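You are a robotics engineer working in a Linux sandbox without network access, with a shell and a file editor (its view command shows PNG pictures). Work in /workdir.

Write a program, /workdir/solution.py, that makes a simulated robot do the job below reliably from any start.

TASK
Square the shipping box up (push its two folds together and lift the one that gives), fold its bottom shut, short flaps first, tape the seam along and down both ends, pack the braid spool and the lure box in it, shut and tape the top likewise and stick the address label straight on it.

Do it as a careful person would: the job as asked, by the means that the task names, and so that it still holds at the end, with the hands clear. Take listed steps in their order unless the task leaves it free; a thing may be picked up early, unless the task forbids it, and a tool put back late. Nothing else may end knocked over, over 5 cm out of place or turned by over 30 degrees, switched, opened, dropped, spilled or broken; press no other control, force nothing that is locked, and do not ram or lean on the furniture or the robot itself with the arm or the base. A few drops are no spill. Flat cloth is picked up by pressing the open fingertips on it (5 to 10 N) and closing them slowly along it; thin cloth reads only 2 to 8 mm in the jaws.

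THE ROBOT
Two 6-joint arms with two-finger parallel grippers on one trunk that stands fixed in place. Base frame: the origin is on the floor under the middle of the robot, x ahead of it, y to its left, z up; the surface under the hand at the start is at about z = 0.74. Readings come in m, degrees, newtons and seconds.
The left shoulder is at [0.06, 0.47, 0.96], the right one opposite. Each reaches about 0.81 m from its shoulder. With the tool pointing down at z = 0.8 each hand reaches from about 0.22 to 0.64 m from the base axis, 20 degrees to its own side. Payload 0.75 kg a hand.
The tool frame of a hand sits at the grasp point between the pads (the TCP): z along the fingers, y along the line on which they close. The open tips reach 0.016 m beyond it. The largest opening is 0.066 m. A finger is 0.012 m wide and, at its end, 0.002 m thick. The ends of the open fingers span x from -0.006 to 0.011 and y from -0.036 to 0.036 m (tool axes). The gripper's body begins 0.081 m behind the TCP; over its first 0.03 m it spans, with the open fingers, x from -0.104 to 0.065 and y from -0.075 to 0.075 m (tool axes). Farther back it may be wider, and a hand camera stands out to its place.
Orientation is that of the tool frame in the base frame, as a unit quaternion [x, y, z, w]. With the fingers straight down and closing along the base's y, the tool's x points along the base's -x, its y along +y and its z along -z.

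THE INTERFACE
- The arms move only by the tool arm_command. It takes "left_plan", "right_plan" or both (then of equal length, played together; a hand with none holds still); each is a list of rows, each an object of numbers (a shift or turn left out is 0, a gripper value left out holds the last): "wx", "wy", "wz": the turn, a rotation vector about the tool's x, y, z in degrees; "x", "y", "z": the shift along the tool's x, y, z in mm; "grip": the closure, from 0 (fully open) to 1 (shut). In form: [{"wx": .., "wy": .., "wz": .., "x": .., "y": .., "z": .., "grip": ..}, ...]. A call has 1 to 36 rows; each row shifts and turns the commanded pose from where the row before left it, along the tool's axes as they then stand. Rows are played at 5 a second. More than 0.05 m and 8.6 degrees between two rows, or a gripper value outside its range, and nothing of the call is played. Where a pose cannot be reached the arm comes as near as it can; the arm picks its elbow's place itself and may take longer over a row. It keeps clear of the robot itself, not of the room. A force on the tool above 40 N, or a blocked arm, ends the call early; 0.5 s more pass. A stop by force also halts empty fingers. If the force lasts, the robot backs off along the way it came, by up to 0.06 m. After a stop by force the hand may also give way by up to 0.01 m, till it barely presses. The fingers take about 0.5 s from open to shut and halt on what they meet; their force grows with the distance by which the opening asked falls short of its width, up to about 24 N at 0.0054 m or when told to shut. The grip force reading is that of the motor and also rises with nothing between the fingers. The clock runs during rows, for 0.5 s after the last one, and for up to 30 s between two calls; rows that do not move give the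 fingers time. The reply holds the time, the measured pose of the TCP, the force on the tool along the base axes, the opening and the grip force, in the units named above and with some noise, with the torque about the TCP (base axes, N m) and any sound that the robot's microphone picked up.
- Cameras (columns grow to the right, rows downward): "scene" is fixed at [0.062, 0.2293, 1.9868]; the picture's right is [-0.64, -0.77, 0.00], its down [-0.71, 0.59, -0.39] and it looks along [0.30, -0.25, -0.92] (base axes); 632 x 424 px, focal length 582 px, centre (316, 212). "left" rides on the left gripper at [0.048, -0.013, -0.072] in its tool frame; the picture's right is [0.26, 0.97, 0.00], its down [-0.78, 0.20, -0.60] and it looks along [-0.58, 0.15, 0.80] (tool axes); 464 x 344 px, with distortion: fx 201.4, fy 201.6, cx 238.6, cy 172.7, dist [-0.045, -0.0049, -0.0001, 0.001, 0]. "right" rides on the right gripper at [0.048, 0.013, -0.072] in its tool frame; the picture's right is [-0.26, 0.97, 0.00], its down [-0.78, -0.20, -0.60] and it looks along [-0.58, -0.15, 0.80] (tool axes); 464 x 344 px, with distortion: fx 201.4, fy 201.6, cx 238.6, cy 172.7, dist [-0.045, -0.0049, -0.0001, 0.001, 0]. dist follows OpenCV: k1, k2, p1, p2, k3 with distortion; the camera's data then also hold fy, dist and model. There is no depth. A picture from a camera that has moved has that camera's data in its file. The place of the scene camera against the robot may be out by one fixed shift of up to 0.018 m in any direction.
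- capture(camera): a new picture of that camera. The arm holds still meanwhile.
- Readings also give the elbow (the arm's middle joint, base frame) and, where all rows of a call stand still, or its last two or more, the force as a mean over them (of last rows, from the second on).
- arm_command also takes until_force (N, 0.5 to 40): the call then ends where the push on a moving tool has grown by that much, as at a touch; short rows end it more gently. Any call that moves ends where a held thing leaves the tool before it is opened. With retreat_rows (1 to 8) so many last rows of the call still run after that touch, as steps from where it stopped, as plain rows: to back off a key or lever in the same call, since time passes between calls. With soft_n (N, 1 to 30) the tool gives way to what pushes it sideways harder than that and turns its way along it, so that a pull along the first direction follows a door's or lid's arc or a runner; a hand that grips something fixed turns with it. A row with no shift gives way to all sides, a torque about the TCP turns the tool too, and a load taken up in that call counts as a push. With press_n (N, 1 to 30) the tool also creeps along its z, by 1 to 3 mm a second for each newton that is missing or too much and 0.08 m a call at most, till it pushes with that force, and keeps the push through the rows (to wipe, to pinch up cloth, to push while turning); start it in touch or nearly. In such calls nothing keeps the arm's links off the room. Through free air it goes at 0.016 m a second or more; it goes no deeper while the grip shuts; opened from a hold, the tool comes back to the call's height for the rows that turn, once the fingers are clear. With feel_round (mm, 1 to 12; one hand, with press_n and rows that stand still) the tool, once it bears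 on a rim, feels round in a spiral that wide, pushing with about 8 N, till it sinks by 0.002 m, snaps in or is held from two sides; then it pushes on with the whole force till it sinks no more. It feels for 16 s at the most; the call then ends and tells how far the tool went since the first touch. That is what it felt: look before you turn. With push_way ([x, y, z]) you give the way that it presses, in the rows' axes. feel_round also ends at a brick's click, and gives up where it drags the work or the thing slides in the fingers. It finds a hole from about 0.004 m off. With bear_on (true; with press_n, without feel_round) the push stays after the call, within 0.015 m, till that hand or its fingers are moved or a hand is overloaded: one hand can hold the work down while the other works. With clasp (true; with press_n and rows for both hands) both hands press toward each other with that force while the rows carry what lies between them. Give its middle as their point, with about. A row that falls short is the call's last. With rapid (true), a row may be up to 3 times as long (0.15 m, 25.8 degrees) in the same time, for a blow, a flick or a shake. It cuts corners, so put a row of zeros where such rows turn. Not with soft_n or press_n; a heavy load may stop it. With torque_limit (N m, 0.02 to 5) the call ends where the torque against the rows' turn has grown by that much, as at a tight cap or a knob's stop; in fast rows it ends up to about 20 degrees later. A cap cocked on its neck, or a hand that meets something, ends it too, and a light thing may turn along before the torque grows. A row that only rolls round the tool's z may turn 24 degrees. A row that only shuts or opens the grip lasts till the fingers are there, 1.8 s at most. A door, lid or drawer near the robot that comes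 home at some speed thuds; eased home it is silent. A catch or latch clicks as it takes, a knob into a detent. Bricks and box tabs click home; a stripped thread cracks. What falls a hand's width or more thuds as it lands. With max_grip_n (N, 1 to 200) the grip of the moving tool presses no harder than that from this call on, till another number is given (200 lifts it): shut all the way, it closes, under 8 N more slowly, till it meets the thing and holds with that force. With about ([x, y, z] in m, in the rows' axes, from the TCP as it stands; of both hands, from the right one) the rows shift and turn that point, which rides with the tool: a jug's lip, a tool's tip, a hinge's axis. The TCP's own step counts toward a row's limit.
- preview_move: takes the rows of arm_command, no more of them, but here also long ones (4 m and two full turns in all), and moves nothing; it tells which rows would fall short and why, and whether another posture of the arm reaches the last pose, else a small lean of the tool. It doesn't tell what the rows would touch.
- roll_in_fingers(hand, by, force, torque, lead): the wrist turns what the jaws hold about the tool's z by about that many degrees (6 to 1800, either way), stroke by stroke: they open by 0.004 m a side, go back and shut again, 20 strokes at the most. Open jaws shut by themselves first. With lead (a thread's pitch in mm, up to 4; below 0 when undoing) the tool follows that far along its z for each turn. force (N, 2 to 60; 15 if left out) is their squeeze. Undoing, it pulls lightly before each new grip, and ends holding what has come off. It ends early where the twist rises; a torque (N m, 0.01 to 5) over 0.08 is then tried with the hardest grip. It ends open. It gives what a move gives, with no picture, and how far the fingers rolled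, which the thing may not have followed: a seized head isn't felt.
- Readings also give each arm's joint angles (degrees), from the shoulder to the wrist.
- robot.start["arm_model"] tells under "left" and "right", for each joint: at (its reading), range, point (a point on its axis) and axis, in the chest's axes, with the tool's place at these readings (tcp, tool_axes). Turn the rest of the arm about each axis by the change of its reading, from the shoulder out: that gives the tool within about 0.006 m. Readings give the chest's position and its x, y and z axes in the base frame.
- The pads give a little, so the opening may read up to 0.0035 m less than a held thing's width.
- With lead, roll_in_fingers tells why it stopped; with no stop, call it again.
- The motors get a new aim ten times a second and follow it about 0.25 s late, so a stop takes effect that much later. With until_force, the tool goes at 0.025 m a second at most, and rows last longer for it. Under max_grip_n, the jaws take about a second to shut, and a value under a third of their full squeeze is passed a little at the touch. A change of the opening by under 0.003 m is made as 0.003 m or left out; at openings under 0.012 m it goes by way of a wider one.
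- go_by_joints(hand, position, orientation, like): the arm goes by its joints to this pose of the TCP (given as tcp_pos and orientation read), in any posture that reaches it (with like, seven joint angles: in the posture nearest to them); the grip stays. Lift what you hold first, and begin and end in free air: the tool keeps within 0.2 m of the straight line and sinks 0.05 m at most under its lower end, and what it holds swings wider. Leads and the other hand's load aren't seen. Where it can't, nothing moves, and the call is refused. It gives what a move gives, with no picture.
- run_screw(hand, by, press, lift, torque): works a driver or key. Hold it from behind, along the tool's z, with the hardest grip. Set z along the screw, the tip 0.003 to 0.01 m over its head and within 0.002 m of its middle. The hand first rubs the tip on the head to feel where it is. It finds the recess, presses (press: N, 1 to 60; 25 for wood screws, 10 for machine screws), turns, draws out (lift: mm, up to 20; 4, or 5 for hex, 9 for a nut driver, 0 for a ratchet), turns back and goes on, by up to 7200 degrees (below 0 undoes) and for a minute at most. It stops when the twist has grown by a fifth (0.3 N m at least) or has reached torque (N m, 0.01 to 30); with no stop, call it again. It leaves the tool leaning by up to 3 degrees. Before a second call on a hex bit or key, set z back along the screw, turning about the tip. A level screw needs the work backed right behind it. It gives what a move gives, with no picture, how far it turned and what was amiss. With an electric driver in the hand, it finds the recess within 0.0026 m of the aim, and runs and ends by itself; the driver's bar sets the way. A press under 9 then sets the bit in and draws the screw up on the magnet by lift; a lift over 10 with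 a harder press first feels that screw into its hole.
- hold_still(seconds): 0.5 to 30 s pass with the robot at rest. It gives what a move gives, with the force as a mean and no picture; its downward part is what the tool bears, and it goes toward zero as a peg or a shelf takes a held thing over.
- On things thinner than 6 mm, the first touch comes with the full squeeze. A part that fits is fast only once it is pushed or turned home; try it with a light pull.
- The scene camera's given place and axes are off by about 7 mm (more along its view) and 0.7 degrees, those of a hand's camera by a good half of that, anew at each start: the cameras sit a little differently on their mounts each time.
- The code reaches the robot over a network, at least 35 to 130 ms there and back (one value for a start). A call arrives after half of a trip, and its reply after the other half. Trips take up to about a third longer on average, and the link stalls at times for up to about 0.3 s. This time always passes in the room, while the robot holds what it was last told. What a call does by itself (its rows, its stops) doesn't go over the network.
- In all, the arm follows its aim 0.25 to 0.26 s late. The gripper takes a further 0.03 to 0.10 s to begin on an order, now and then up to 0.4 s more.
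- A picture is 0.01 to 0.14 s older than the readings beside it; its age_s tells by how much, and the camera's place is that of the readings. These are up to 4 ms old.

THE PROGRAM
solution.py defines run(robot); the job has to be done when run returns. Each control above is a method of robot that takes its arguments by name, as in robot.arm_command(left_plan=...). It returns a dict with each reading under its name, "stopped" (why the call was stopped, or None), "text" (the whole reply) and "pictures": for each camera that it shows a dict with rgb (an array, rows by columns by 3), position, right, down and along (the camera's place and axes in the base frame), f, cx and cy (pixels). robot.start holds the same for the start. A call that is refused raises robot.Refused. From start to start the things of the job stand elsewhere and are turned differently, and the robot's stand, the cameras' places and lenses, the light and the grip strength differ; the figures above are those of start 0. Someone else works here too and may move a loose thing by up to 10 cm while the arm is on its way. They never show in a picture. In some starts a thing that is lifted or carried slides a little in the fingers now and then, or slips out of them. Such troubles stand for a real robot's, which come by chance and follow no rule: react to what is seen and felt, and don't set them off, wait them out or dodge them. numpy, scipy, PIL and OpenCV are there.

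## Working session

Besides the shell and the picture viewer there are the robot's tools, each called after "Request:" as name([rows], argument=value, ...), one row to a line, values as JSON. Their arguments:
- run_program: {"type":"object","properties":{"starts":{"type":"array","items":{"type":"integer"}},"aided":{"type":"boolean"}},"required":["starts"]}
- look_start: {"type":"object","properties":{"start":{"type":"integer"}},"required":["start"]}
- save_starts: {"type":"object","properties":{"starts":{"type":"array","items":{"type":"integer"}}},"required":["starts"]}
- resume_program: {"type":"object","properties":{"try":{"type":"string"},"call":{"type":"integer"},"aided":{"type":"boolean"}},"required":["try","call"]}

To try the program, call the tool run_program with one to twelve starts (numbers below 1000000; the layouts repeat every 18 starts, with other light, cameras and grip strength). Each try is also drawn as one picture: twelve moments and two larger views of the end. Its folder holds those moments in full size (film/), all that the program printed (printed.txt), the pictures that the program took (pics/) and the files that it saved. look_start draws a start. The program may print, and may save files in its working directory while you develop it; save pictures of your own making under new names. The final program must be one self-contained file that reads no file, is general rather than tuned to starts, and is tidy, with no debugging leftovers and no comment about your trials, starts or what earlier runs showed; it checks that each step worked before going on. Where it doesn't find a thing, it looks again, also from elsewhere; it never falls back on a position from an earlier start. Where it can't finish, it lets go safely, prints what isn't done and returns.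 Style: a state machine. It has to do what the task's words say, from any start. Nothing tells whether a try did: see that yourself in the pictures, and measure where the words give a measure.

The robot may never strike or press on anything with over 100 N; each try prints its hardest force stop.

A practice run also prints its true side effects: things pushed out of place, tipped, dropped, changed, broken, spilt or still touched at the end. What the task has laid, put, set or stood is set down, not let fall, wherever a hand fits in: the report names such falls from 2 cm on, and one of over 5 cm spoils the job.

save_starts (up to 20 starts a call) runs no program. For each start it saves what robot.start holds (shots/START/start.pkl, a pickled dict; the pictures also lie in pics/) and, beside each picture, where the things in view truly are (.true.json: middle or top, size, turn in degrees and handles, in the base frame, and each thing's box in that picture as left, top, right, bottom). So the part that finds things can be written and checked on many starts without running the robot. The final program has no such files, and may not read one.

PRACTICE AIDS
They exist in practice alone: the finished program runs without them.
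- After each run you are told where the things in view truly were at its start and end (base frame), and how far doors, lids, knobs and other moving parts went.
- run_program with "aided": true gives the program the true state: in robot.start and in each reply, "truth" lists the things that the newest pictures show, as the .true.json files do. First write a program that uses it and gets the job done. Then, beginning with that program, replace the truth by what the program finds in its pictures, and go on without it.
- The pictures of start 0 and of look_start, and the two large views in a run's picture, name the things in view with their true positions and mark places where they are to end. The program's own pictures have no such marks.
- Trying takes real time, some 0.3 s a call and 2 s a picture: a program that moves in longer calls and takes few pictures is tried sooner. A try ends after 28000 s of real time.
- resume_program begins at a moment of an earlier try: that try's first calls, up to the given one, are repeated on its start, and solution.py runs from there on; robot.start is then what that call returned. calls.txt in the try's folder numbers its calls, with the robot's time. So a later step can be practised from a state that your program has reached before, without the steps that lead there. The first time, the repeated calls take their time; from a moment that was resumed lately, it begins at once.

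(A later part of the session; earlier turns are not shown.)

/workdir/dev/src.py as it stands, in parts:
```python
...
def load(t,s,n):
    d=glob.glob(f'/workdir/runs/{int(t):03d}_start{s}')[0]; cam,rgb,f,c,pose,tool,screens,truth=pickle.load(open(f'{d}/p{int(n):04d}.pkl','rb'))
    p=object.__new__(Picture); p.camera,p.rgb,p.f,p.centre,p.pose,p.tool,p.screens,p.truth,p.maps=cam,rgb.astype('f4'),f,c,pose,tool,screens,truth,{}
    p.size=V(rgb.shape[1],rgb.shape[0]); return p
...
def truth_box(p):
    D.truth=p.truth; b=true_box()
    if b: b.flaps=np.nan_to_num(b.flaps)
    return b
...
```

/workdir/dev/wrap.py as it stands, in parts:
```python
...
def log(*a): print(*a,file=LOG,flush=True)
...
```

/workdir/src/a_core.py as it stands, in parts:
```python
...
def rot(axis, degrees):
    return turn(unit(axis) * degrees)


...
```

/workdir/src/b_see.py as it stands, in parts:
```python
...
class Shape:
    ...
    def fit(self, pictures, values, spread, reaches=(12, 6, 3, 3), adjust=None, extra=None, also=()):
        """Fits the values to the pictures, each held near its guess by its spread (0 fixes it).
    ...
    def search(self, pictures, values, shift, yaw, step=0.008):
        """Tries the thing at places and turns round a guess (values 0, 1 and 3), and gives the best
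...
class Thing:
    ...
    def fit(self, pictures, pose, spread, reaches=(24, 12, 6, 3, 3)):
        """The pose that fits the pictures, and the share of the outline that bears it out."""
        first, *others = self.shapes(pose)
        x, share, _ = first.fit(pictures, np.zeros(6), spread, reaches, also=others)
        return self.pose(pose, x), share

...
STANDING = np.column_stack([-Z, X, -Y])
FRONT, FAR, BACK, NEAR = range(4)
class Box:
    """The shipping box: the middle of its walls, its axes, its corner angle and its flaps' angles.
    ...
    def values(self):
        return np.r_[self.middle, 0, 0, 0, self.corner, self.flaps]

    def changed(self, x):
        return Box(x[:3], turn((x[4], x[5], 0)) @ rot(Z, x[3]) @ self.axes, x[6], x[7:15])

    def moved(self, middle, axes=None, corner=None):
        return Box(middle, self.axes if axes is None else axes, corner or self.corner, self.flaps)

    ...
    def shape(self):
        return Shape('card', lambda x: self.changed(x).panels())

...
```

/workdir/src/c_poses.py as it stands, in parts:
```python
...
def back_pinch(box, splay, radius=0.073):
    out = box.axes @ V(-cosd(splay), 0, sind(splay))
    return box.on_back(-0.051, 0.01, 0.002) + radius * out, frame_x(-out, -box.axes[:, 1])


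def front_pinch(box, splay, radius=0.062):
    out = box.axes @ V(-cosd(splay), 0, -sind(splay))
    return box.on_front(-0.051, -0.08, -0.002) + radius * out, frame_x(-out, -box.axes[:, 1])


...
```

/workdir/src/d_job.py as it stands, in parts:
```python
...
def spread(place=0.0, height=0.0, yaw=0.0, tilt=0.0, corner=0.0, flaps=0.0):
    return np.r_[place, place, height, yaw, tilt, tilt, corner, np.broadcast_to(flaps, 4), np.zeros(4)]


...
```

View /tmp/a.png

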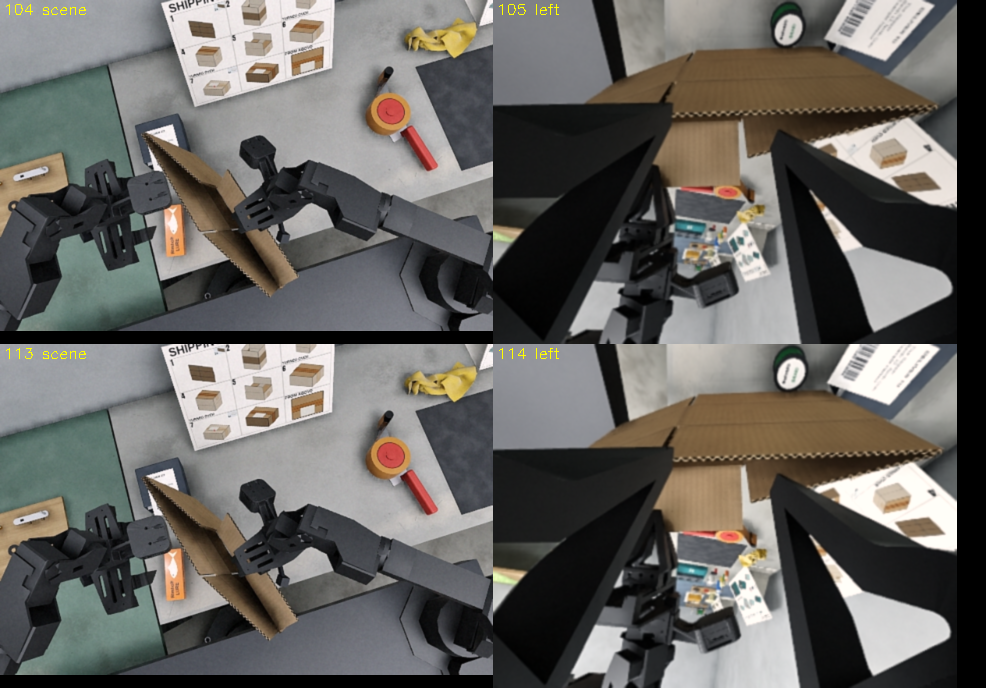

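```bash
cd /workdir/dev && cat > hg.py <<'E'
from src import *
def hanging(corner,tilt=13,swing=0):
    held=Box((0.39,-0.05,0.925),rot(Z,10)@rot(X,-25)@STANDING,2)
    b=held.moved(held.middle,rot(Z,10)@rot(X,-tilt)@STANDING,corner); b.flaps[BACK]=-23-tilt
    b.middle+=back_pinch(held,48)[0]-back_pinch(b,23+tilt)[0]; return b
for t,s in [(100,s) for s in (44,19,21,31,43)]+[(99,29),(99,30)]:
    L=open(f'/workdir/runs/{t:03d}_start{s}/log.txt').read().split('== take_front')[1].split('\n'); ns=[int(l.split()[0][1:]) for l in L if ' cap ' in l][:2]
    P=[load(t,s,n) for n in ns]; tb=truth_box(P[0]); o=f'{t} {s} c{tb.corner:.0f}'
    for c in(2,12,24,40):
        g=hanging(c); x,sh,_=g.shape().fit(P,g.values(),spread(.01,.01,4,6,4,(0,0,8,0)),(20,12,6,3,3)); b=g.changed(x)
        o+=f' | {sh:.2f} c{b.corner:.0f} e{np.linalg.norm(front_pinch(b,5)[0]-front_pinch(tb,5)[0])*1000:.0f}'
    print(o)
E
python3 hg.py; cd ..; C=170 dev/R 100 43 147 178 | grep -v "thing\|seen"; C=170 dev/R 100 43 421 430| grep -v "thing\|seen"
```

```text
100 44 c16 | 0.93 c16 e4 | 0.93 c16 e4 | 0.93 c16 e4 | 0.94 c16 e4
100 19 c3 | 0.88 c3 e5 | 0.90 c3 e4 | 0.90 c3 e4 | 0.34 c38 e94
100 21 c4 | 0.88 c3 e6 | 0.86 c3 e6 | 0.86 c3 e6 | 0.16 c46 e98
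100 31 c2 | 0.88 c2 e6 | 0.82 c2 e7 | 0.82 c2 e7 | 0.09 c34 e69
100 43 c4 | 0.82 c3 e2 | 0.82 c3 e2 | 0.20 c24 e47 | 0.19 c35 e78
99 29 c4 | 0.92 c3 e2 | 0.92 c3 e2 | 0.92 c3 e2 | 0.15 c39 e94
99 30 c4 | 0.77 c2 e13 | 0.78 c3 e13 | 0.33 c22 e57 | 0.32 c32 e88
== fetch_gun end 0
#148 |r 499 -471 1035 e -1 -1 5
#151 |r 378 -515 861 e 1 -2 4
#153 |r 377 -517 820 e 1 -1 3
#154 |r 376 -516 817 e 0 0 0
#155 |r 377 -516 768 e 1 0 1
#156 |r 376 -516 767 e 0 0 0 w22.1 GUN -10 -2 -2 psi 90 de 1
#157 |r 425 -507 887 e -38 -6 -30 w5.0 || 389 -102 876 y-37 c88 [87 90 86 90 1 -0 2 0]
   TROUBLE in fetch_gun
== recover end 0
#158 |r 429 -506 889 e 4 1 2 w40.0 || 389 -102 876 y-37 c88 [87 90 85 90 1 -0 2 0]
#159 |r 427 -506 947 e 3 1 5 w40.0
#160 |l 382 -73 1096 e 0 2 27 |r 424 -506 1099 e 0 1 7 w40.0 || 389 -102 876 y-37 c88 [53 89 53 89 1 -0 2 0]
#161 |l 383 -73 1097 e 1 0 1
#162 |r 424 -505 1101 e 0 1 1 w40.0
== return_gun end 0
#163 |l 383 -73 1147 e 1 0 1
#164 |l 301 420 1051 e 1 0 1 || 389 -102 876 y-37 c88 [? 89 53 ? ? ? ? ?]
== check_gun end 0
#165 |r 377 -516 867 e 0 0 0 || 389 -102 876 y-37 c88 [? 89 53 ? ? -0 2 ?]
== fetch_gun end 0
#167 |r 471 -569 1029 e 1 1 -1 || 389 -102 876 y-37 c88 [? 89 53 ? ? ? ? ?]
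#170 |r 385 -587 857 e 1 0 0 || 389 -102 877 y-37 c88 [? 89 ? ? ? -0 2 ?]
#172 |r 384 -590 817 e 0 -1 0 || 389 -102 877 y-37 c88 [? ? ? ? ? -0 2 ?]
#173 |r 384 -590 767 e 0 -1 0
#174 |r 383 -590 765 e -1 -1 -2 w22.1 GUN -9 -2 -4 psi 90 de 0
#175 |r 467 -567 916 e -1 -2 -1 w21.8 Q 449 -243 -152 tilt 27 off 30 || 389 -102 877 y-37 c88 [? 89 ? ? ? -0 2 ?]
#176 |r 467 -567 916 e -1 -2 -1 w21.6 Q 448 -244 -154 tilt 27 off 29
#177 |r 401 -482 1069 e 1 -2 -1 w21.6 Q 345 -215 0 tilt 27 off 29 || 389 -102 876 y-37 c88 [? 89 53 ? ? -0 2 ?]
== return_gun end 0
#178 |l 300 421 1099 e 0 1 -1 || 389 -102 876 y-37 c88 [53 89 53 ? ? -0 2 ?]
#421 |r 379 -518 857 e 1 -2 0 || 393 -110 792 y-33 c92 [90 90 89 90 ? ? ? ?]
#423 |r 378 -520 817 e 1 -2 0 || 393 -110 792 y-33 c92 [90 90 89 90 ? ? 90 ?]
#424 |r 377 -519 816 e 0 0 -1
#425 |r 377 -520 767 e 0 -1 0
#426 |r 375 -520 766 e -1 -1 -1 w22.4 GUN -8 -2 -3 psi 90 de 2
#427 |r 390 -517 820 e -73 -13 -97 w0.0 || 393 -110 792 y-33 c92 [87 90 84 90 ? ? 90 ?]
   TROUBLE in fetch_gun
== recover end 1
#428 |l 387 -86 1010 e -1 -1 24 |r 393 -517 975 e 3 0 5 w0.0 || 393 -110 792 y-33 c92 [53 89 53 89 ? ? 90 ?]
#429 |l 389 -86 1011 e 2 0 0
#430 |r 394 -517 977 e 1 0 1 w0.0
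== return_gun end 1
```

```bash
cd /workdir && for d in runs/099_start* runs/100_start*; do echo -n "$d "; awk '/== fetch_gun/{f=1;k=0} f&&/GUN/{match($0,/w[0-9.]+ g[0-9]+ GUN -?[0-9]+ -?[0-9]+ -?[0-9]+/); printf "%s; ", substr($0,RSTART,RLENGTH); if(++k==3){exit}}' $d/log.txt; echo; done; grep -n "^#15[67] \|^#42[67] \|^#17[45] \|^#2[01][09] \|^#211 \|^#45[678] " runs/100_start43/log.txt | cut -c1-120; grep -A1 "^#157 \|^#427 " runs/100_start43/log.txt | grep '!!'; sed -n '157,158p' runs/100_start43/calls.txt | cut -c1-300; ls runs/100_start43 | grep -v "^p0"
```

```text
runs/099_start18 w22.1 g9 GUN -4 -2 -4; w21.8 g9 GUN 12 -2 -5; w21.8 g22 GUN 12 -2 -6; 
runs/099_start23 
runs/099_start25 w21.9 g10 GUN -9 -2 -4; w21.9 g10 GUN 6 -3 -6; w21.9 g33 GUN 6 -3 -6; 
runs/099_start26 w21.9 g10 GUN -5 -2 -3; w21.9 g10 GUN 11 0 -3; w21.8 g32 GUN 11 0 -3; 
runs/099_start29 w21.8 g10 GUN -8 0 -4; w21.8 g10 GUN 8 1 -5; w21.8 g31 GUN 7 1 -5; 
runs/099_start30 w22.0 g11 GUN -3 -2 -4; w22.3 g11 GUN 7 -4 -6; w22.0 g32 GUN 8 -4 -6; 
runs/099_start32 w24.1 g10 GUN -7 -1 -3; w22.0 g9 GUN 7 -5 -3; w21.7 g33 GUN 7 -5 -3; 
runs/099_start33 w21.8 g10 GUN -7 0 -3; w21.8 g10 GUN 9 -2 -5; w21.8 g33 GUN 8 -2 -5; 
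runs/099_start34 w23.8 g8 GUN -6 1 -1; w22.0 g8 GUN 8 0 -2; w22.0 g28 GUN 8 0 -1; 
runs/099_start35 w22.0 g10 GUN -6 0 -3; w22.0 g10 GUN 7 -1 -6; w22.0 g30 GUN 7 -1 -6; 
runs/100_start19 w22.0 g9 GUN -4 -1 -2; w22.0 g10 GUN 12 -1 -3; w21.7 g32 GUN 12 -1 -3; 
runs/100_start20 w22.0 g10 GUN -9 -1 -3; w22.0 g10 GUN 6 1 -3; w21.7 g31 GUN 6 1 -3; 
runs/100_start21 w22.0 g9 GUN -4 1 -3; w21.9 g8 GUN 10 0 -4; w21.7 g29 GUN 10 -1 -4; 
runs/100_start22 w22.0 g8 GUN -7 -1 -4; w22.0 g10 GUN 9 -1 -5; w22.0 g21 GUN 9 -1 -5; 
runs/100_start24 w22.0 g10 GUN -10 0 -4; w22.0 g10 GUN 6 1 -4; w21.8 g33 GUN 6 1 -4; 
runs/100_start27 w23.1 g9 GUN -8 1 -4; w21.9 g10 GUN 7 -1 -4; w21.9 g33 GUN 7 -1 -4; 
runs/100_start28 w22.1 g10 GUN -8 -1 -3; w21.8 g9 GUN 7 0 -4; w21.8 g32 GUN 7 0 -4; 
runs/100_start31 w22.0 g10 GUN -7 0 -5; w22.0 g9 GUN 9 1 -4; w22.0 g23 GUN 9 1 -5; 
runs/100_start43 w22.1 g9 GUN -10 -2 -2; w22.1 g8 GUN -9 -2 -4; w21.8 g9 GUN 5 -2 -4; w21.6 g28 GUN 6 -2 -3; 
runs/100_start44 
199:#156 t364 |r 376 -516 767 e 0 0 0 F 0 -2 2 w22.1 g9 GUN -10 -2 -2 psi 90 de 1
200:#157 t368 |r 425 -507 887 e -38 -6 -30 F -1 0 0 w5.0 g0 || 389 -102 876 yaw -37 up -1.00 c88 [87 90 86 90 1 -0 2 0]
229:#174 t398 |r 383 -590 765 e -1 -1 -2 F 0 -0 1 w22.1 g8 GUN -9 -2 -4 psi 90 de 0
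230:#175 t403 |r 467 -567 916 e -1 -2 -1 F -7 1 -4 w21.8 g9 GUN 5 -2 -4 psi 40 de -1 Q 449 -243 -152 tilt 27 off 30 || 3
279:#200 t456 |l 391 -99 949 e 0 -2 11 F 1 -3 10 w65.5 g0 || 391 -100 876 yaw -37 up -1.00 c88 [86 90 87 90 2 -0 -0 0]
296:#209 t474 |r 384 -517 767 e 0 0 0 F 1 1 3 w65.8 g0
297:#210 t479 |r 383 -517 765 e 0 0 -2 F 1 1 2 w22.1 g8 GUN -9 -1 -4 psi 90 de 0
298:#211 t484 |r 468 -502 915 e -2 0 -2 F -6 -0 -5 w22.1 g8 GUN 6 -2 -4 psi 40 de -1 Q 418 -202 -151 tilt 30 off 28
309:#219 cap right
607:#426 t920 |r 375 -520 766 e -1 -1 -1 F -1 0 3 w22.4 g9 GUN -8 -2 -3 psi 90 de 2
608:#427 t923 |r 390 -517 820 e -73 -13 -97 F 1 -0 1 w0.0 g14 || 393 -110 792 yaw -33 up -1.00 c92 [87 90 84 90 ? ? 90 ?
667:#456 t980 |r 383 -523 767 e 1 -1 0 F 1 0 3 w65.5 g0
668:#457 t985 |r 381 -523 766 e -1 -1 -1 F -1 0 0 w22.1 g9 GUN -8 -2 -3 psi 90 de 0
669:#458 t989 |r 468 -509 916 e -1 -1 -1 F -7 1 -4 w21.8 g8 GUN 5 -2 -4 psi 40 de -0 Q 400 -231 -68 tilt 31 off 25
    !! stopped in row 13 (right hand): the held thing left the tool; the commanded pose is now the measured one []
    !! stopped in row 6 (right hand): the held thing left the tool; the commanded pose is now the measured one []
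157 367.5 s arm_command
158 369.0 s arm_command
calls.txt
film
film.png
hist.pkl
log.txt
pics
printed.txt
solution.py
```

```bash
cd /workdir && dev/W far 100 24 31; C=170 dev/R 100 31 159 190 | grep -v "thing\|seen" | cut -c1-130; C=170 dev/R 100 21 286 304 | cut -c1-130
```

```text
24#160 -5,-46,f6R -5,-43,f6 -1,-20,f6R -1,1,f6R 117:7,19,f1R 109:2,22,f1 106:-3,14,f0 81:-1,15,f0R
24#420 2,-34,f0 0,-29,f0 2,-13,f1 132:5,8,f1 129:3,16,f1 119:1,19,f0 119:-4,15,f0 91:-2,16,f0R T14
24#508 -1,-39,f1R 4,-33,f1 6,-14,f1R 131:7,9,f1 117:10,15,f0 118:9,20,f0 110:6,23,f0 107:2,16,f0 80:6,16,f0R
31#202 2,-50,f7 1,-45,f7R 2,-27,f7 6,-1,f7 124:5,16,f2 116:3,21,f1 114:-2,16,f1SR 85:1,15,f0R T14 T30
31#294 -4,-48,f7R -4,-48,f8 1,-25,f7R 1,1,f7 121:7,16,f1 111:5,22,f0 110:-2,15,f0R 83:1,15,f0R
31#516 -2,-47,f7R 2,-42,f7 2,-21,f7R 6,4,f7R 119:3,17,f1 110:0,22,f0 108:-4,16,f0 80:-1,15,f0R
31#608 -3,-46,f8R -2,-42,f7 2,-21,f8R 134:3,6,f8R 128:13,12,f3 115:-1,21,f1 109:5,24,f1 104:-1,15,f1 77:1,15,f0R
#159 |r 399 -482 1067 e -1 -2 -3 w22.0 Q 337 -206 3 tilt 28 off 32
== start_tape end 0
#160 |r 555 -244 1147 e -5 -26 -9 w22.0 Q 138 -29 37 tilt -11 off -3
#161 |r 560 -220 1155 e 0 -1 -1 w22.0 Q 167 -6 34 tilt -0 off -0
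      roller 164 -9 27 held 14 0 1 44 aside 0
#164 |r 592 -245 1106 e 0 -4 2 w22.0 Q 177 -2 -9 tilt -9 off 1 || 399 -109 876 y-37 c88 [90 90 90 90 ? ? ? ?]
      roller 172 -3 -15 held 15 1 1 44 aside 2
#167 |r 598 -246 1063 e 0 -1 0 w22.0 Q 165 -1 -45 tilt -15 off 1
#168 |l 399 -107 945 e 1 -4 17
#169 |r 578 -228 1058 e -4 3 -7 w23.3 Q 136 -3 -49 tilt -15 off -0 || 399 -108 876 y-37 c88 [90 90 90 90 ? ? ? ?] <rip>
#170 |r 575 -223 1065 e -3 3 -10 w23.1 Q 136 -1 -44 tilt -14 off -1
#171 |r 562 -213 1092 e -3 3 -9 w23.1 Q 136 -1 -24 tilt -8 off -0
#172 |r 544 -198 1119 e -2 3 -9 w23.1 Q 137 1 -3 tilt -1 off -0
#173 |r 569 -219 1129 e 2 -2 1 w22.0 Q 182 3 3 tilt 2 off 1
#174 |l 394 -110 945 e -4 -7 17
== start_tape end 0
#175 |r 563 -221 1162 e 2 -2 -1 w22.0 Q 176 -3 37 tilt 1 off 1
      roller 170 -3 31 held 17 0 2 44 aside 0
#178 |r 592 -245 1107 e 0 -3 1 w22.0 Q 179 -3 -11 tilt -9 off 1
      roller 172 -4 -16 held 17 0 3 44 aside 3
#181 |r 599 -246 1065 e 0 -2 0 w22.0 Q 168 1 -46 tilt -14 off 1
#182 |l 399 -108 945 e 1 -5 17
#183 |r 579 -227 1061 e -4 4 -7 w23.3 Q 138 0 -50 tilt -15 off 0 || 398 -108 876 y-37 c88 [90 90 90 90 ? ? ? ?]
#184 |r 575 -223 1067 e -3 3 -10 w23.1 Q 136 0 -45 tilt -14 off -0
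#185 |r 563 -210 1092 e -3 4 -10 w23.1 Q 138 4 -26 tilt -8 off -0
#186 |r 542 -196 1123 e -3 4 -7 w23.1 Q 136 5 -1 tilt -1 off 1
#187 |r 568 -219 1131 e 1 -1 0 w22.0 Q 181 5 4 tilt 2 off 2
#188 |l 394 -111 946 e -4 -8 17
== start_tape end 0
#189 |r 562 -221 1163 e 2 -3 -2 w22.0 Q 175 -2 36 tilt 1 off 1 <snap>
#286 |l 399 -81 981 e 1 -1 -3 w56.0 LIMl 2 || 354 -85 792 y0 c92 [0 0 1 -0 90 90 90 90]
== pick_item end 1
#287 |l 362 243 1019 e 2 0 1 || 
      thing 384 108 740 0
      thing 521 85 815 -1
#290 |l 382 109 971 e 1 -1 2 || 354 -85 792 y0 c92 [0 0 1 -0 90 90 90 90]
#291 |l 381 111 847 e 0 0 3
#292 |l 381 110 845 e 0 -1 0 B 453 72 760 y-96 t0
      thing 384 108 740 0
#294 |l 381 108 970 e -1 -3 1
== pick_item end 1
#295 |l 302 342 1019 e 2 -1 1 || 
      thing 453 68 740 0
      thing 522 85 815 0
#298 |l 451 71 970 e 0 -1 1 || 354 -85 792 y0 c92 [0 0 1 -0 90 90 90 ?]
#299 |l 450 71 846 e 0 -1 2 || 354 -85 792 y0 c92 [0 0 1 -0 90 90 90 90]
#300 |l 451 72 843 e 0 0 -1
      thing 454 69 740 0
#302 |l 451 73 838 e 0 -1 24
    !! stopped in row 2 (left hand): the force on the tool passed its limit at 50 N (the readings are from after the stop); the co
   TROUBLE in pick_item
== recover end 1
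#303 |l 441 81 994 e 1 -2 10 || 354 -85 792 y0 c92 [0 0 1 -0 90 90 90 ?]
#304 |l 442 80 996 e 1 0 2
```

```bash
cd /workdir && cat > dev/fw.py <<'E'
import sys,glob,re
for t in sys.argv[1:]:
  for d in sorted(glob.glob(f'/workdir/runs/{int(t):03d}_start*')):
    for part in open(d+'/log.txt').read().split('== ')[1:]:
        if not part.startswith('start_tape'): continue
        calls=re.split(r'\n(?=#)',part); k=next((i for i,c in enumerate(calls) if re.match(r'#\d+ t\d+ \|l',c)),None)
        if not k: continue
        o=f"{t}/{d.split('start')[1]}{calls[k].split()[0]} e{part[15]} g{re.search(r' g(\d+)',calls[k-1])[1]}"
        for c in calls[k+1:k+5]:
            m=re.search(r'w([\d.]+) g.*psi (-?\d+) de (-?\d+) Q (-?\d+) (-?\d+) (-?\d+)',c)
            if m: o+=f" |{m[1]} {m[4]}{'R'*c.count(' rip')+'S'*c.count('snap')}"
        print(o)
E
python3 dev/fw.py 99 100 2>&1 | awk '!/99\/33/ || c++<2'; dev/R 100 24 384 392 | cut -c1-130;  dev/R 100 21 311 317 | cut -c1-130
```

```text
99/18#169 e0 g22 |23.5 136R |23.5 137 |23.5 137 |23.5 136
99/18#261 e0 g22 |23.8 135R |23.8 137 |23.8 138R |23.8 137R
99/18#495 e1 g22 |23.8 136R |23.8 137 |23.8 137R |23.8 137R
99/25#169 e0 g32 |22.2 137R |22.2 138 |22.2 136R |22.2 136
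99/26#167 e0 g33 |22.6 137R |22.6 137 |22.6 138R |22.6 137R
99/26#259 e0 g33 |22.8 138R |22.9 137 |22.9 137R |22.9 137R
99/26#498 e1 g32 |23.0 137R |23.0 137 |23.0 136R |23.0 134R
99/26#595 e1 g33 |23.1 137R |23.0 137 |23.0 136R |23.0 129R
99/26#692 e1 g33 |23.0 135R |23.0 136 |23.0 138R |23.1 130R
99/26#785 e1 g32 |23.2 137R |23.2 136 |23.2 137R |23.2 131R
99/29#225 e0 g30 |23.0 137R |23.0 138 |23.0 136R |23.0 135R
99/29#319 e0 g31 |21.8 137 |21.8 136R |21.8 138 |21.8 131R
99/29#543 e1 g31 |23.0 137R |23.1 137 |23.1 137R |23.1 132R
99/30#177 e0 g31 |23.2 136R |22.9 136 |22.9 135R |22.9 135R
99/30#270 e0 g32 |22.9 138R |22.9 137 |22.9 137R |22.9 137
99/30#364 e0 g32 |22.9 136R |22.9 137 |22.9 136R |22.9 137R
99/30#593 e1 g31 |23.2 137RRS |23.2 137RS |23.2 138R |23.2 137R
99/30#685 e1 g32 |22.6 136RRRSS |22.6 136 |22.6 137R |22.6 137R
99/32#169 e0 g32 |22.9 138R |22.9 136 |22.9 137R |22.6 136R
99/32#385 e1 g33 |22.0 137R |22.0 136R |22.0 136 |22.0 131R
99/33#166 e0 g33 |21.8 136R |21.8 135 |21.8 135R |21.8 132R
99/33#255 e0 g33 |22.2 135R |22.2 136 |22.2 137R |22.2 136R
99/34#168 e0 g28 |22.3 136R |22.3 138 |22.3 137R |22.3 132R
99/34#384 e1 g27 |23.0 136R |23.0 136 |23.0 136R |23.0 136R
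99/35#166 e0 g30 |22.7 137R |22.7 136 |22.7 137R |22.7 137R
99/35#384 e1 g30 |23.4 137RRS |23.4 138RS |23.4 137 |23.4 137
99/35#480 e1 g31 |23.4 136R |23.0 138 |23.0 137R |23.0 136R
100/19#168 e0 g33 |22.7 137R |23.1 136 |23.1 135R |23.1 131R
100/19#388 e1 g33 |23.4 136R |23.1 137 |23.1 136R |23.1 130R
100/20#168 e0 g32 |22.5 137R |23.0 135 |23.0 136R |23.0 135R
100/20#380 e1 g31 |22.7 139R |23.0 138 |23.0 136R |23.0 132R
100/21#175 e0 g28 |22.4 136R |22.4 136 |22.4 136R |22.4 135R
100/21#410 e1 g29 |23.0 136R |23.2 135 |23.2 136R |23.2 136R
100/22#167 e0 g21 |23.8 137R |23.4 137 |23.4 137R |23.4 136R
100/22#386 e1 g21 |24.1 138RRS |24.1 137RS |24.1 135R |24.1 136R
100/24#169 e0 g32 |23.0 138R |23.0 137 |23.0 136R |23.0 136R
100/24#386 e1 g33 |22.0 136R |22.0 136 |22.0 136 |22.0 131
100/24#400 e1 g32 |22.0 137R |22.0 136 |22.0 136 |22.0 131
100/24#414 e1 g33 |22.0 137 |21.8 137 |22.0 137 |22.0 129
100/24#428 e1 g32 |21.8 136 |21.8 137 |21.8 138 |21.8 132
100/24#517 e1 g32 |22.0 138R |22.0 137 |22.0 136R |22.0 131
100/27#180 e0 g32 |22.8 137R |22.8 135 |22.8 135R |22.8 137R
100/27#393 e1 g33 |23.4 137R |23.4 137 |23.4 136R |23.4 137R
100/28#177 e0 g32 |23.0 136R |23.0 136 |23.0 135R |23.0 127R
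100/28#399 e1 g32 |23.0 136R |23.0 138 |23.0 137R |23.0 133R
100/31#168 e0 g23 |23.3 136R |23.1 136 |23.1 136 |23.1 137
100/31#182 e0 g23 |23.3 138 |23.1 136 |23.1 138 |23.1 136
100/31#196 e0 g23 |23.1 138R |23.1 138 |23.1 138 |23.1 136
100/31#210 e0 g23 |22.9 138 |22.9 137R |22.9 137 |22.9 138
100/31#303 e0 g22 |23.5 137R |23.5 139 |23.5 136R |23.5 136
100/31#525 e1 g23 |23.5 136R |23.5 136 |23.5 135R |23.5 135R
100/31#617 e1 g23 |23.8 138R |23.8 136 |23.8 136R |23.8 134R
100/43#222 e0 g29 |23.0 136R |23.0 136 |23.0 137R |23.0 136R
100/43#469 e1 g29 |23.2 136R |23.2 136 |23.2 137R |23.2 137R
      roller 168 0 -11 held 10 0 2 40 aside 1
#385 |r 597 -219 982 e -1 -1 5 w21.8 Q 160 -4 -40 tilt -14 off -0
#386 |l 403 -108 862 e 7 -3 17 || 386 -114 792 y-30 c92 [90 90 90 90 ? ? ? ?]
#387 |r 571 -198 974 e -9 8 -6 w22.0 Q 136 0 -36 tilt -22 off -3 || 360 -98 792 y-32 c92 [90 90 90 90 ? ? ? ?] <rip>
#388 |r 567 -194 983 e -8 8 -5 w22.0 Q 136 1 -30 tilt -20 off -3
#389 |r 554 -185 1010 e -7 8 -4 w22.0 Q 136 5 -12 tilt -15 off -2
#390 |r 528 -170 1040 e -11 13 -2 w22.0 Q 131 5 10 tilt -7 off -1
#391 |r 562 -200 1047 e -1 -2 5 w21.8 Q 203 2 10 tilt 1 off 0
#392 |l 392 -114 862 e -3 -9 17 || 360 -98 792 y-32 c92 [90 90 89 90 ? ? ? ?]
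== start_tape end 1
#311 |l 449 70 845 e 0 -1 1
      thing 455 68 740 0
#313 |l 451 72 815 e 1 0 1 || 354 -85 793 y0 c92 [0 0 1 ? 90 90 90 90]
#314 |l 451 73 769 e 0 1 0
#315 |l 453 73 770 e 2 1 1 w56.2 B 454 75 761 y-95 t1
#316 |l 451 71 987 e 0 -1 -2 w53.0 B 454 73 975 y-96 t7 || 354 -85 792 y0 c92 [0 0 1 -0 90 90 90 ?]
== place_item end 1
#317 |l 341 -21 991 e 2 -1 2 w53.0 B 344 -22 980 y175 t10 || 354 -85 792 y0 c92 [0 0 1 -0 90 90 90 90]
```

```bash
cd /workdir && dev/W near 100 | cut -c1-220; grep -E "^#(16[79]|17[012]|30[2-7]) " runs/100_start31/log.txt | cut -c1-150
```

```text
19#159 118:4,14,f0R 3,2,f0 146:1,-4,f0 1,-14,f0 1,-12,f1 -1,-14,f1R -1,-22,f1 -2,-24,f2R -4,-32,f2 -3,-42,f2 -3,-47,f2R -3,-51,f2 182:-2,-50,f2
19#379 119:5,14,f0RR 4,2,f1 147:4,-3,f0 0,-11,f0 -1,-11,f1 -3,-10,f2 -8,-13,f2R -9,-23,f2 -9,-22,f2R -15,-33,f3 -18,-43,f3R 190:-21,-50,f4
20#159 113:4,15,f1R 129:10,10,f1 5,1,f0 4,-8,f1 2,-9,f1 2,-13,f1R 2,-20,f2R 2,-27,f1 1,-38,f1 1,-45,f2R 1,-46,f2 176:8,-45,f2 193:3,-4,f1
20#371 113:3,16,f1RR 131:4,8,f1 -1,1,f1 1,-11,f0 1,-9,f0 0,-8,f1 0,-13,f2R 1,-20,f2R 2,-30,f2 3,-43,f2R 5,-47,f2 176:6,-45,f2 197:3,-6,f2
21#166 110:2,15,f1RR 120:5,16,f1 0,-2,f0 -1,-15,f0 -1,-15,f1 -1,-16,f1R -2,-26,f1 -1,-30,f2 -1,-32,f2 -2,-36,f4 -3,-39,f5R -5,-45,f5 -6,-55,f6 -5,-62,f6 184:-4,-57,f5
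21#401 110:-1,15,f1RR 119:4,15,f1 -6,-5,f0 -2,-17,f0 -2,-15,f1 -2,-14,f1R -2,-22,f1R -2,-36,f2 -1,-46,f2RSR 174:-4,-51,f2 196:1,-8,f2
22#158 115:1,14,f0R 134:1,4,f0 -2,-6,f0 -1,-18,f1 -2,-17,f1 -2,-23,f2 -4,-27,f4 -1,-31,f5R 1,-37,f5 1,-42,f7R 2,-50,f6 0,-61,f7 -6,-66,f8 -8,-69,f8 190:-2,-61,f8
22#377 115:-1,15,f0R 0,2,f0 145:-2,-9,f1 -1,-17,f0 -1,-19,f2 -2,-18,f2 -3,-22,f3 -1,-28,f5R -3,-39,f6R -3,-51,f6 0,-58,f6SRR 189:1,-65,f7
24#160 114:5,15,f0RR 131:8,8,f0 9,-2,f1 5,-13,f1R 3,-14,f2 4,-21,f1 2,-25,f2R 4,-32,f2 5,-40,f1R 4,-49,f2 175:2,-47,f2 194:5,-6,f2
24#420 114:-3,14,f0RR 131:0,8,f0 -3,-2,f1 -4,-13,f1 -3,-13,f2 -5,-13,f2R -1,-22,f3R -2,-35,f3 -3,-44,f3R -3,-50,f3SR 174:-4,-47,f3 194:1,-6,f2
24#508 114:4,16,f0RR 3,5,f1 0,-3,f1 1,-14,f1 4,-10,f1 1,-14,f2R 1,-21,f2R 1,-32,f2 3,-44,f3R 3,-49,f3 168:3,-44,f2 185:9,1,f1
27#172 118:6,15,f0R 8,2,f0 145:6,-6,f0 7,-17,f0 4,-17,f1 6,-18,f1 5,-20,f1R 7,-26,f2 6,-28,f2 6,-32,f3 6,-37,f4 5,-43,f4R 6,-51,f4 7,-58,f4 185:7,-58,f4
27#385 120:4,15,f0RR 134:4,5,f0 143:4,-4,f1 4,-12,f0 0,-14,f2 0,-12,f1R 1,-20,f1 -4,-25,f2R -5,-34,f2 -12,-45,f3RSR 179:-13,-50,f3
28#168 118:2,15,f1R 3,2,f1 143:4,-6,f1 3,-18,f0 -1,-15,f1 -2,-16,f1R -3,-25,f1 -3,-28,f1 -2,-32,f2 -4,-33,f2 -3,-35,f3 -8,-46,f4R -18,-58,f6 -21,-63,f6 193:-21,-59,f6
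28#390 112:1,15,f2RR 132:1,7,f1 -3,-3,f0 -3,-15,f0 -6,-14,f2 -9,-14,f2R -15,-24,f2R -18,-36,f3 -19,-46,f3 -16,-47,f3 -26,-52,f5R 189:-33,-54,f5
31#202 103:6,14,f2RR 114:10,15,f2 4,-4,f1 3,-23,f4 0,-25,f6 0,-25,f7 -2,-28,f7R -5,-35,f7 -7,-40,f7R -8,-47,f7 -12,-57,f7 -13,-60,f8 -17,-64,f9 142:-23,-69,f10 185:-20,-58,f6
31#294 105:11,14,f0RR 117:11,15,f1 5,0,f0 4,-17,f2 1,-18,f4 -2,-23,f5 -6,-29,f7 -11,-30,f7R -13,-35,f7 -15,-41,f8R -17,-48,f8 142:-21,-59,f9 142:-23,-63,f10 142:-23,-69,f10 188:-16,-60,f8
31#516 107:2,15,f1RR 119:8,14,f1 0,-1,f0 -1,-17,f2 -7,-19,f5 -13,-20,f6 -20,-23,f6 -23,-26,f7 142:-26,-28,f8R 143:-29,-36,f8 145:-37,-43,f11 145:-44,-50,f10 146:-45,-60,f12 145:-45,-65,f11 189:-27,-57,f8 T47
31#608 108:3,15,f1RR 120:7,15,f2 -1,-2,f0 -1,-17,f2 -2,-16,f3 -6,-20,f5 -17,-26,f6 -19,-28,f7 -24,-32,f8R 143:-27,-39,f8 144:-30,-42,f10 145:-37,-51,f10 144:-38,-61,f10 194:-25,-59,f8
43#213 116:3,14,f0R 5,3,f0 144:3,-6,f0 2,-15,f0 3,-15,f1 2,-18,f1R 2,-27,f2 2,-27,f2 2,-27,f2 -1,-32,f3 -3,-39,f5R -2,-45,f5 -3,-54,f5 -1,-60,f5 187:2,-58,f5
43#460 110:4,15,f1RR 121:5,15,f1 -2,-3,f0 -1,-15,f1 0,-15,f2 1,-15,f2 1,-15,f2R 5,-24,f3R 4,-38,f4R 2,-49,f4SR 180:2,-56,f5
#167 t388 |r 598 -246 1063 e 0 -1 0 F 1 1 -1 w22.0 g23 GUN 14 -4 -8 psi 43 de 0 Q 165 -1 -45 tilt -15 off 1
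#169 t391 |r 578 -228 1058 e -4 3 -7 F 17 1 -3 w23.3 g23 GUN 15 -3 -7 psi 43 de 7 Q 136 -3 -49 tilt -15 off -0 || 399 -108 876 yaw -37 up -1.00 c88 [9
#170 t392 |r 575 -223 1065 e -3 3 -10 F 15 0 -3 w23.1 g23 GUN 14 -3 -8 psi 43 de 6 Q 136 -1 -44 tilt -14 off -1
#171 t393 |r 562 -213 1092 e -3 3 -9 F 16 2 -2 w23.1 g23 GUN 15 -4 -7 psi 43 de 6 Q 136 -1 -24 tilt -8 off -0
#172 t395 |r 544 -198 1119 e -2 3 -9 F 12 1 -2 w23.1 g23 GUN 15 -3 -7 psi 43 de 7 Q 137 1 -3 tilt -1 off -0
#302 t604 |r 594 -244 1062 e -1 -1 2 F 1 1 -1 w22.0 g22 GUN 12 -3 -7 psi 42 de 0 Q 166 1 -45 tilt -14 off 1
#303 t606 |l 405 -105 946 e 8 -1 18 F -1 0 13 w65.6 g0
#304 t607 |r 573 -228 1058 e -4 2 -5 F 16 -0 -2 w23.5 g23 GUN 13 -4 -7 psi 42 de 7 Q 137 -4 -48 tilt -15 off -0 || 394 -108 876 yaw -36 up -1.00 c88 [
#305 t608 |r 570 -221 1062 e -5 3 -10 F 11 -2 -5 w23.5 g23 GUN 13 -4 -7 psi 43 de 8 Q 139 -4 -48 tilt -12 off -1
#306 t610 |r 558 -211 1089 e -4 2 -9 F 9 -2 -5 w23.5 g23 GUN 13 -4 -7 psi 42 de 7 Q 136 1 -25 tilt -8 off -0
#307 t611 |r 538 -194 1121 e -4 5 -5 F 14 2 -0 w23.5 g23 GUN 13 -4 -7 psi 43 de 7 Q 136 1 1 tilt -1 off -1
```

```bash
cd /workdir && f(){ awk -v lo=$2 -v hi=$3 '/^#/{n=substr($1,2)+0} n>=lo&&n<=hi' runs/100_start$1/log.txt | grep -E "^#.*GUN|heard" | sed -E 's/ t[0-9]+ \|r//; s/ F [-0-9]* [-0-9]* [-0-9]*//; s/ up -1.*//; s/.*heard(.*)/\1/' | sed -E ':a;N;$!ba;s/\n:/ /g' | cut -c1-140; }; f 31 553 567; f 28 429 442
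```

```text
#553 160 61 968 e -4 -6 -4 w22.0 g23 GUN 13 -3 -5 psi 43 de -0 Q -136 0 -1 tilt 59 off -1
#554 152 69 940 e -1 -8 -2 w22.0 g23 GUN 13 -4 -6 psi 43 de -2 Q -139 -1 -17 tilt 63 off -2
#556 154 70 936 e 1 -8 1 w22.7 g22 GUN 13 -3 -6 psi 46 de -5 Q -138 -7 -19 tilt 64 off -5
#557 155 71 937 e 0 -8 2 w22.7 g23 GUN 12 -3 -7 psi 48 de -6 Q -141 -13 -20 tilt 63 off -7
#558 156 69 934 e 1 -9 -1 w23.1 g23 GUN 12 -2 -7 psi 50 de -6 Q -140 -20 -23 tilt 63 off -8
#559 157 68 934 e 0 -9 -2 w23.1 g23 GUN 13 -2 -7 psi 51 de -7 Q -141 -23 -26 tilt 62 off -9
#560 160 68 933 e 1 -9 -2 w23.5 g23 GUN 11 -1 -7 psi 52 de -8 Q -142 -26 -28 tilt 61 off -11  rip']
#561 163 68 926 e 4 -10 1 w23.8 g23 GUN 11 -1 -8 psi 53 de -8 Q -143 -29 -36 tilt 60 off -12
#562 167 65 924 e 7 -11 -1 w24.4 g23 GUN 11 -1 -8 psi 56 de -11 Q -145 -37 -43 tilt 58 off -15
#563 170 64 916 e 9 -13 2 w24.4 g23 GUN 10 -1 -8 psi 58 de -10 Q -145 -44 -50 tilt 58 off -18
#564 171 65 906 e 10 -13 2 w24.6 g23 GUN 10 -1 -9 psi 59 de -12 Q -146 -45 -60 tilt 58 off -18
#565 171 64 900 e 10 -13 2 w24.6 g22 GUN 10 -1 -9 psi 59 de -11 Q -145 -45 -65 tilt 58 off -18
#566 141 82 927 e -1 -8 -7 w23.1 g23 GUN 12 -3 -8 psi 53 de -8 Q -189 -27 -57 tilt 51 off -11
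#567 175 58 1015 e -4 -5 -8 w22.9 g23 GUN 12 -3 -8 psi 53 de -7 Q -210 -27 -7 tilt 28 off -11
#429 197 58 1000 e -3 1 0 w21.8 g33 GUN 14 3 -6 psi 45 de 1 Q -132 1 7 tilt 51 off 0
#430 174 72 970 e 0 -1 0 w21.8 g32 GUN 14 3 -5 psi 45 de 0 Q -139 -3 -3 tilt 59 off -1
#431 168 80 941 e 5 -1 1 w21.8 g33 GUN 13 3 -5 psi 46 de -0 Q -137 -3 -15 tilt 66 off -2 || 410 -112 792 yaw -35
#433 165 81 938 e 3 -1 5 w21.8 g32 GUN 13 3 -6 psi 47 de -2 Q -138 -6 -14 tilt 67 off -2
#434 165 80 938 e 3 -1 5 w21.8 g33 GUN 13 3 -6 psi 48 de -2 Q -137 -9 -14 tilt 67 off -3  rip']
#435 165 79 928 e 3 -2 5 w22.1 g33 GUN 12 3 -6 psi 49 de -2 Q -137 -15 -24 tilt 67 off -5  rip']
#436 166 78 918 e 2 -3 6 w22.1 g32 GUN 13 3 -6 psi 49 de -3 Q -138 -18 -36 tilt 66 off -5
#437 167 80 908 e 2 -3 5 w22.1 g33 GUN 12 3 -6 psi 50 de -3 Q -139 -19 -46 tilt 66 off -6
#438 169 81 908 e 3 -1 6 w22.1 g33 GUN 12 3 -6 psi 50 de -3 Q -139 -16 -47 tilt 66 off -6
#439 171 78 905 e 5 -2 2 w22.4 g33 GUN 11 4 -6 psi 53 de -5 Q -140 -26 -52 tilt 65 off -9  rip']
#440 173 78 902 e 7 -2 5 w22.4 g33 GUN 10 3 -7 psi 55 de -5
#441 150 91 929 e 1 0 -3 w22.4 g33 GUN 11 3 -6 psi 55 de -5 Q -189 -33 -54 tilt 54 off -11
#442 186 67 1019 e 1 2 -2 w22.4 g33 GUN 12 3 -6 psi 55 de -5 Q -211 -31 -6 tilt 30 off -10
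```

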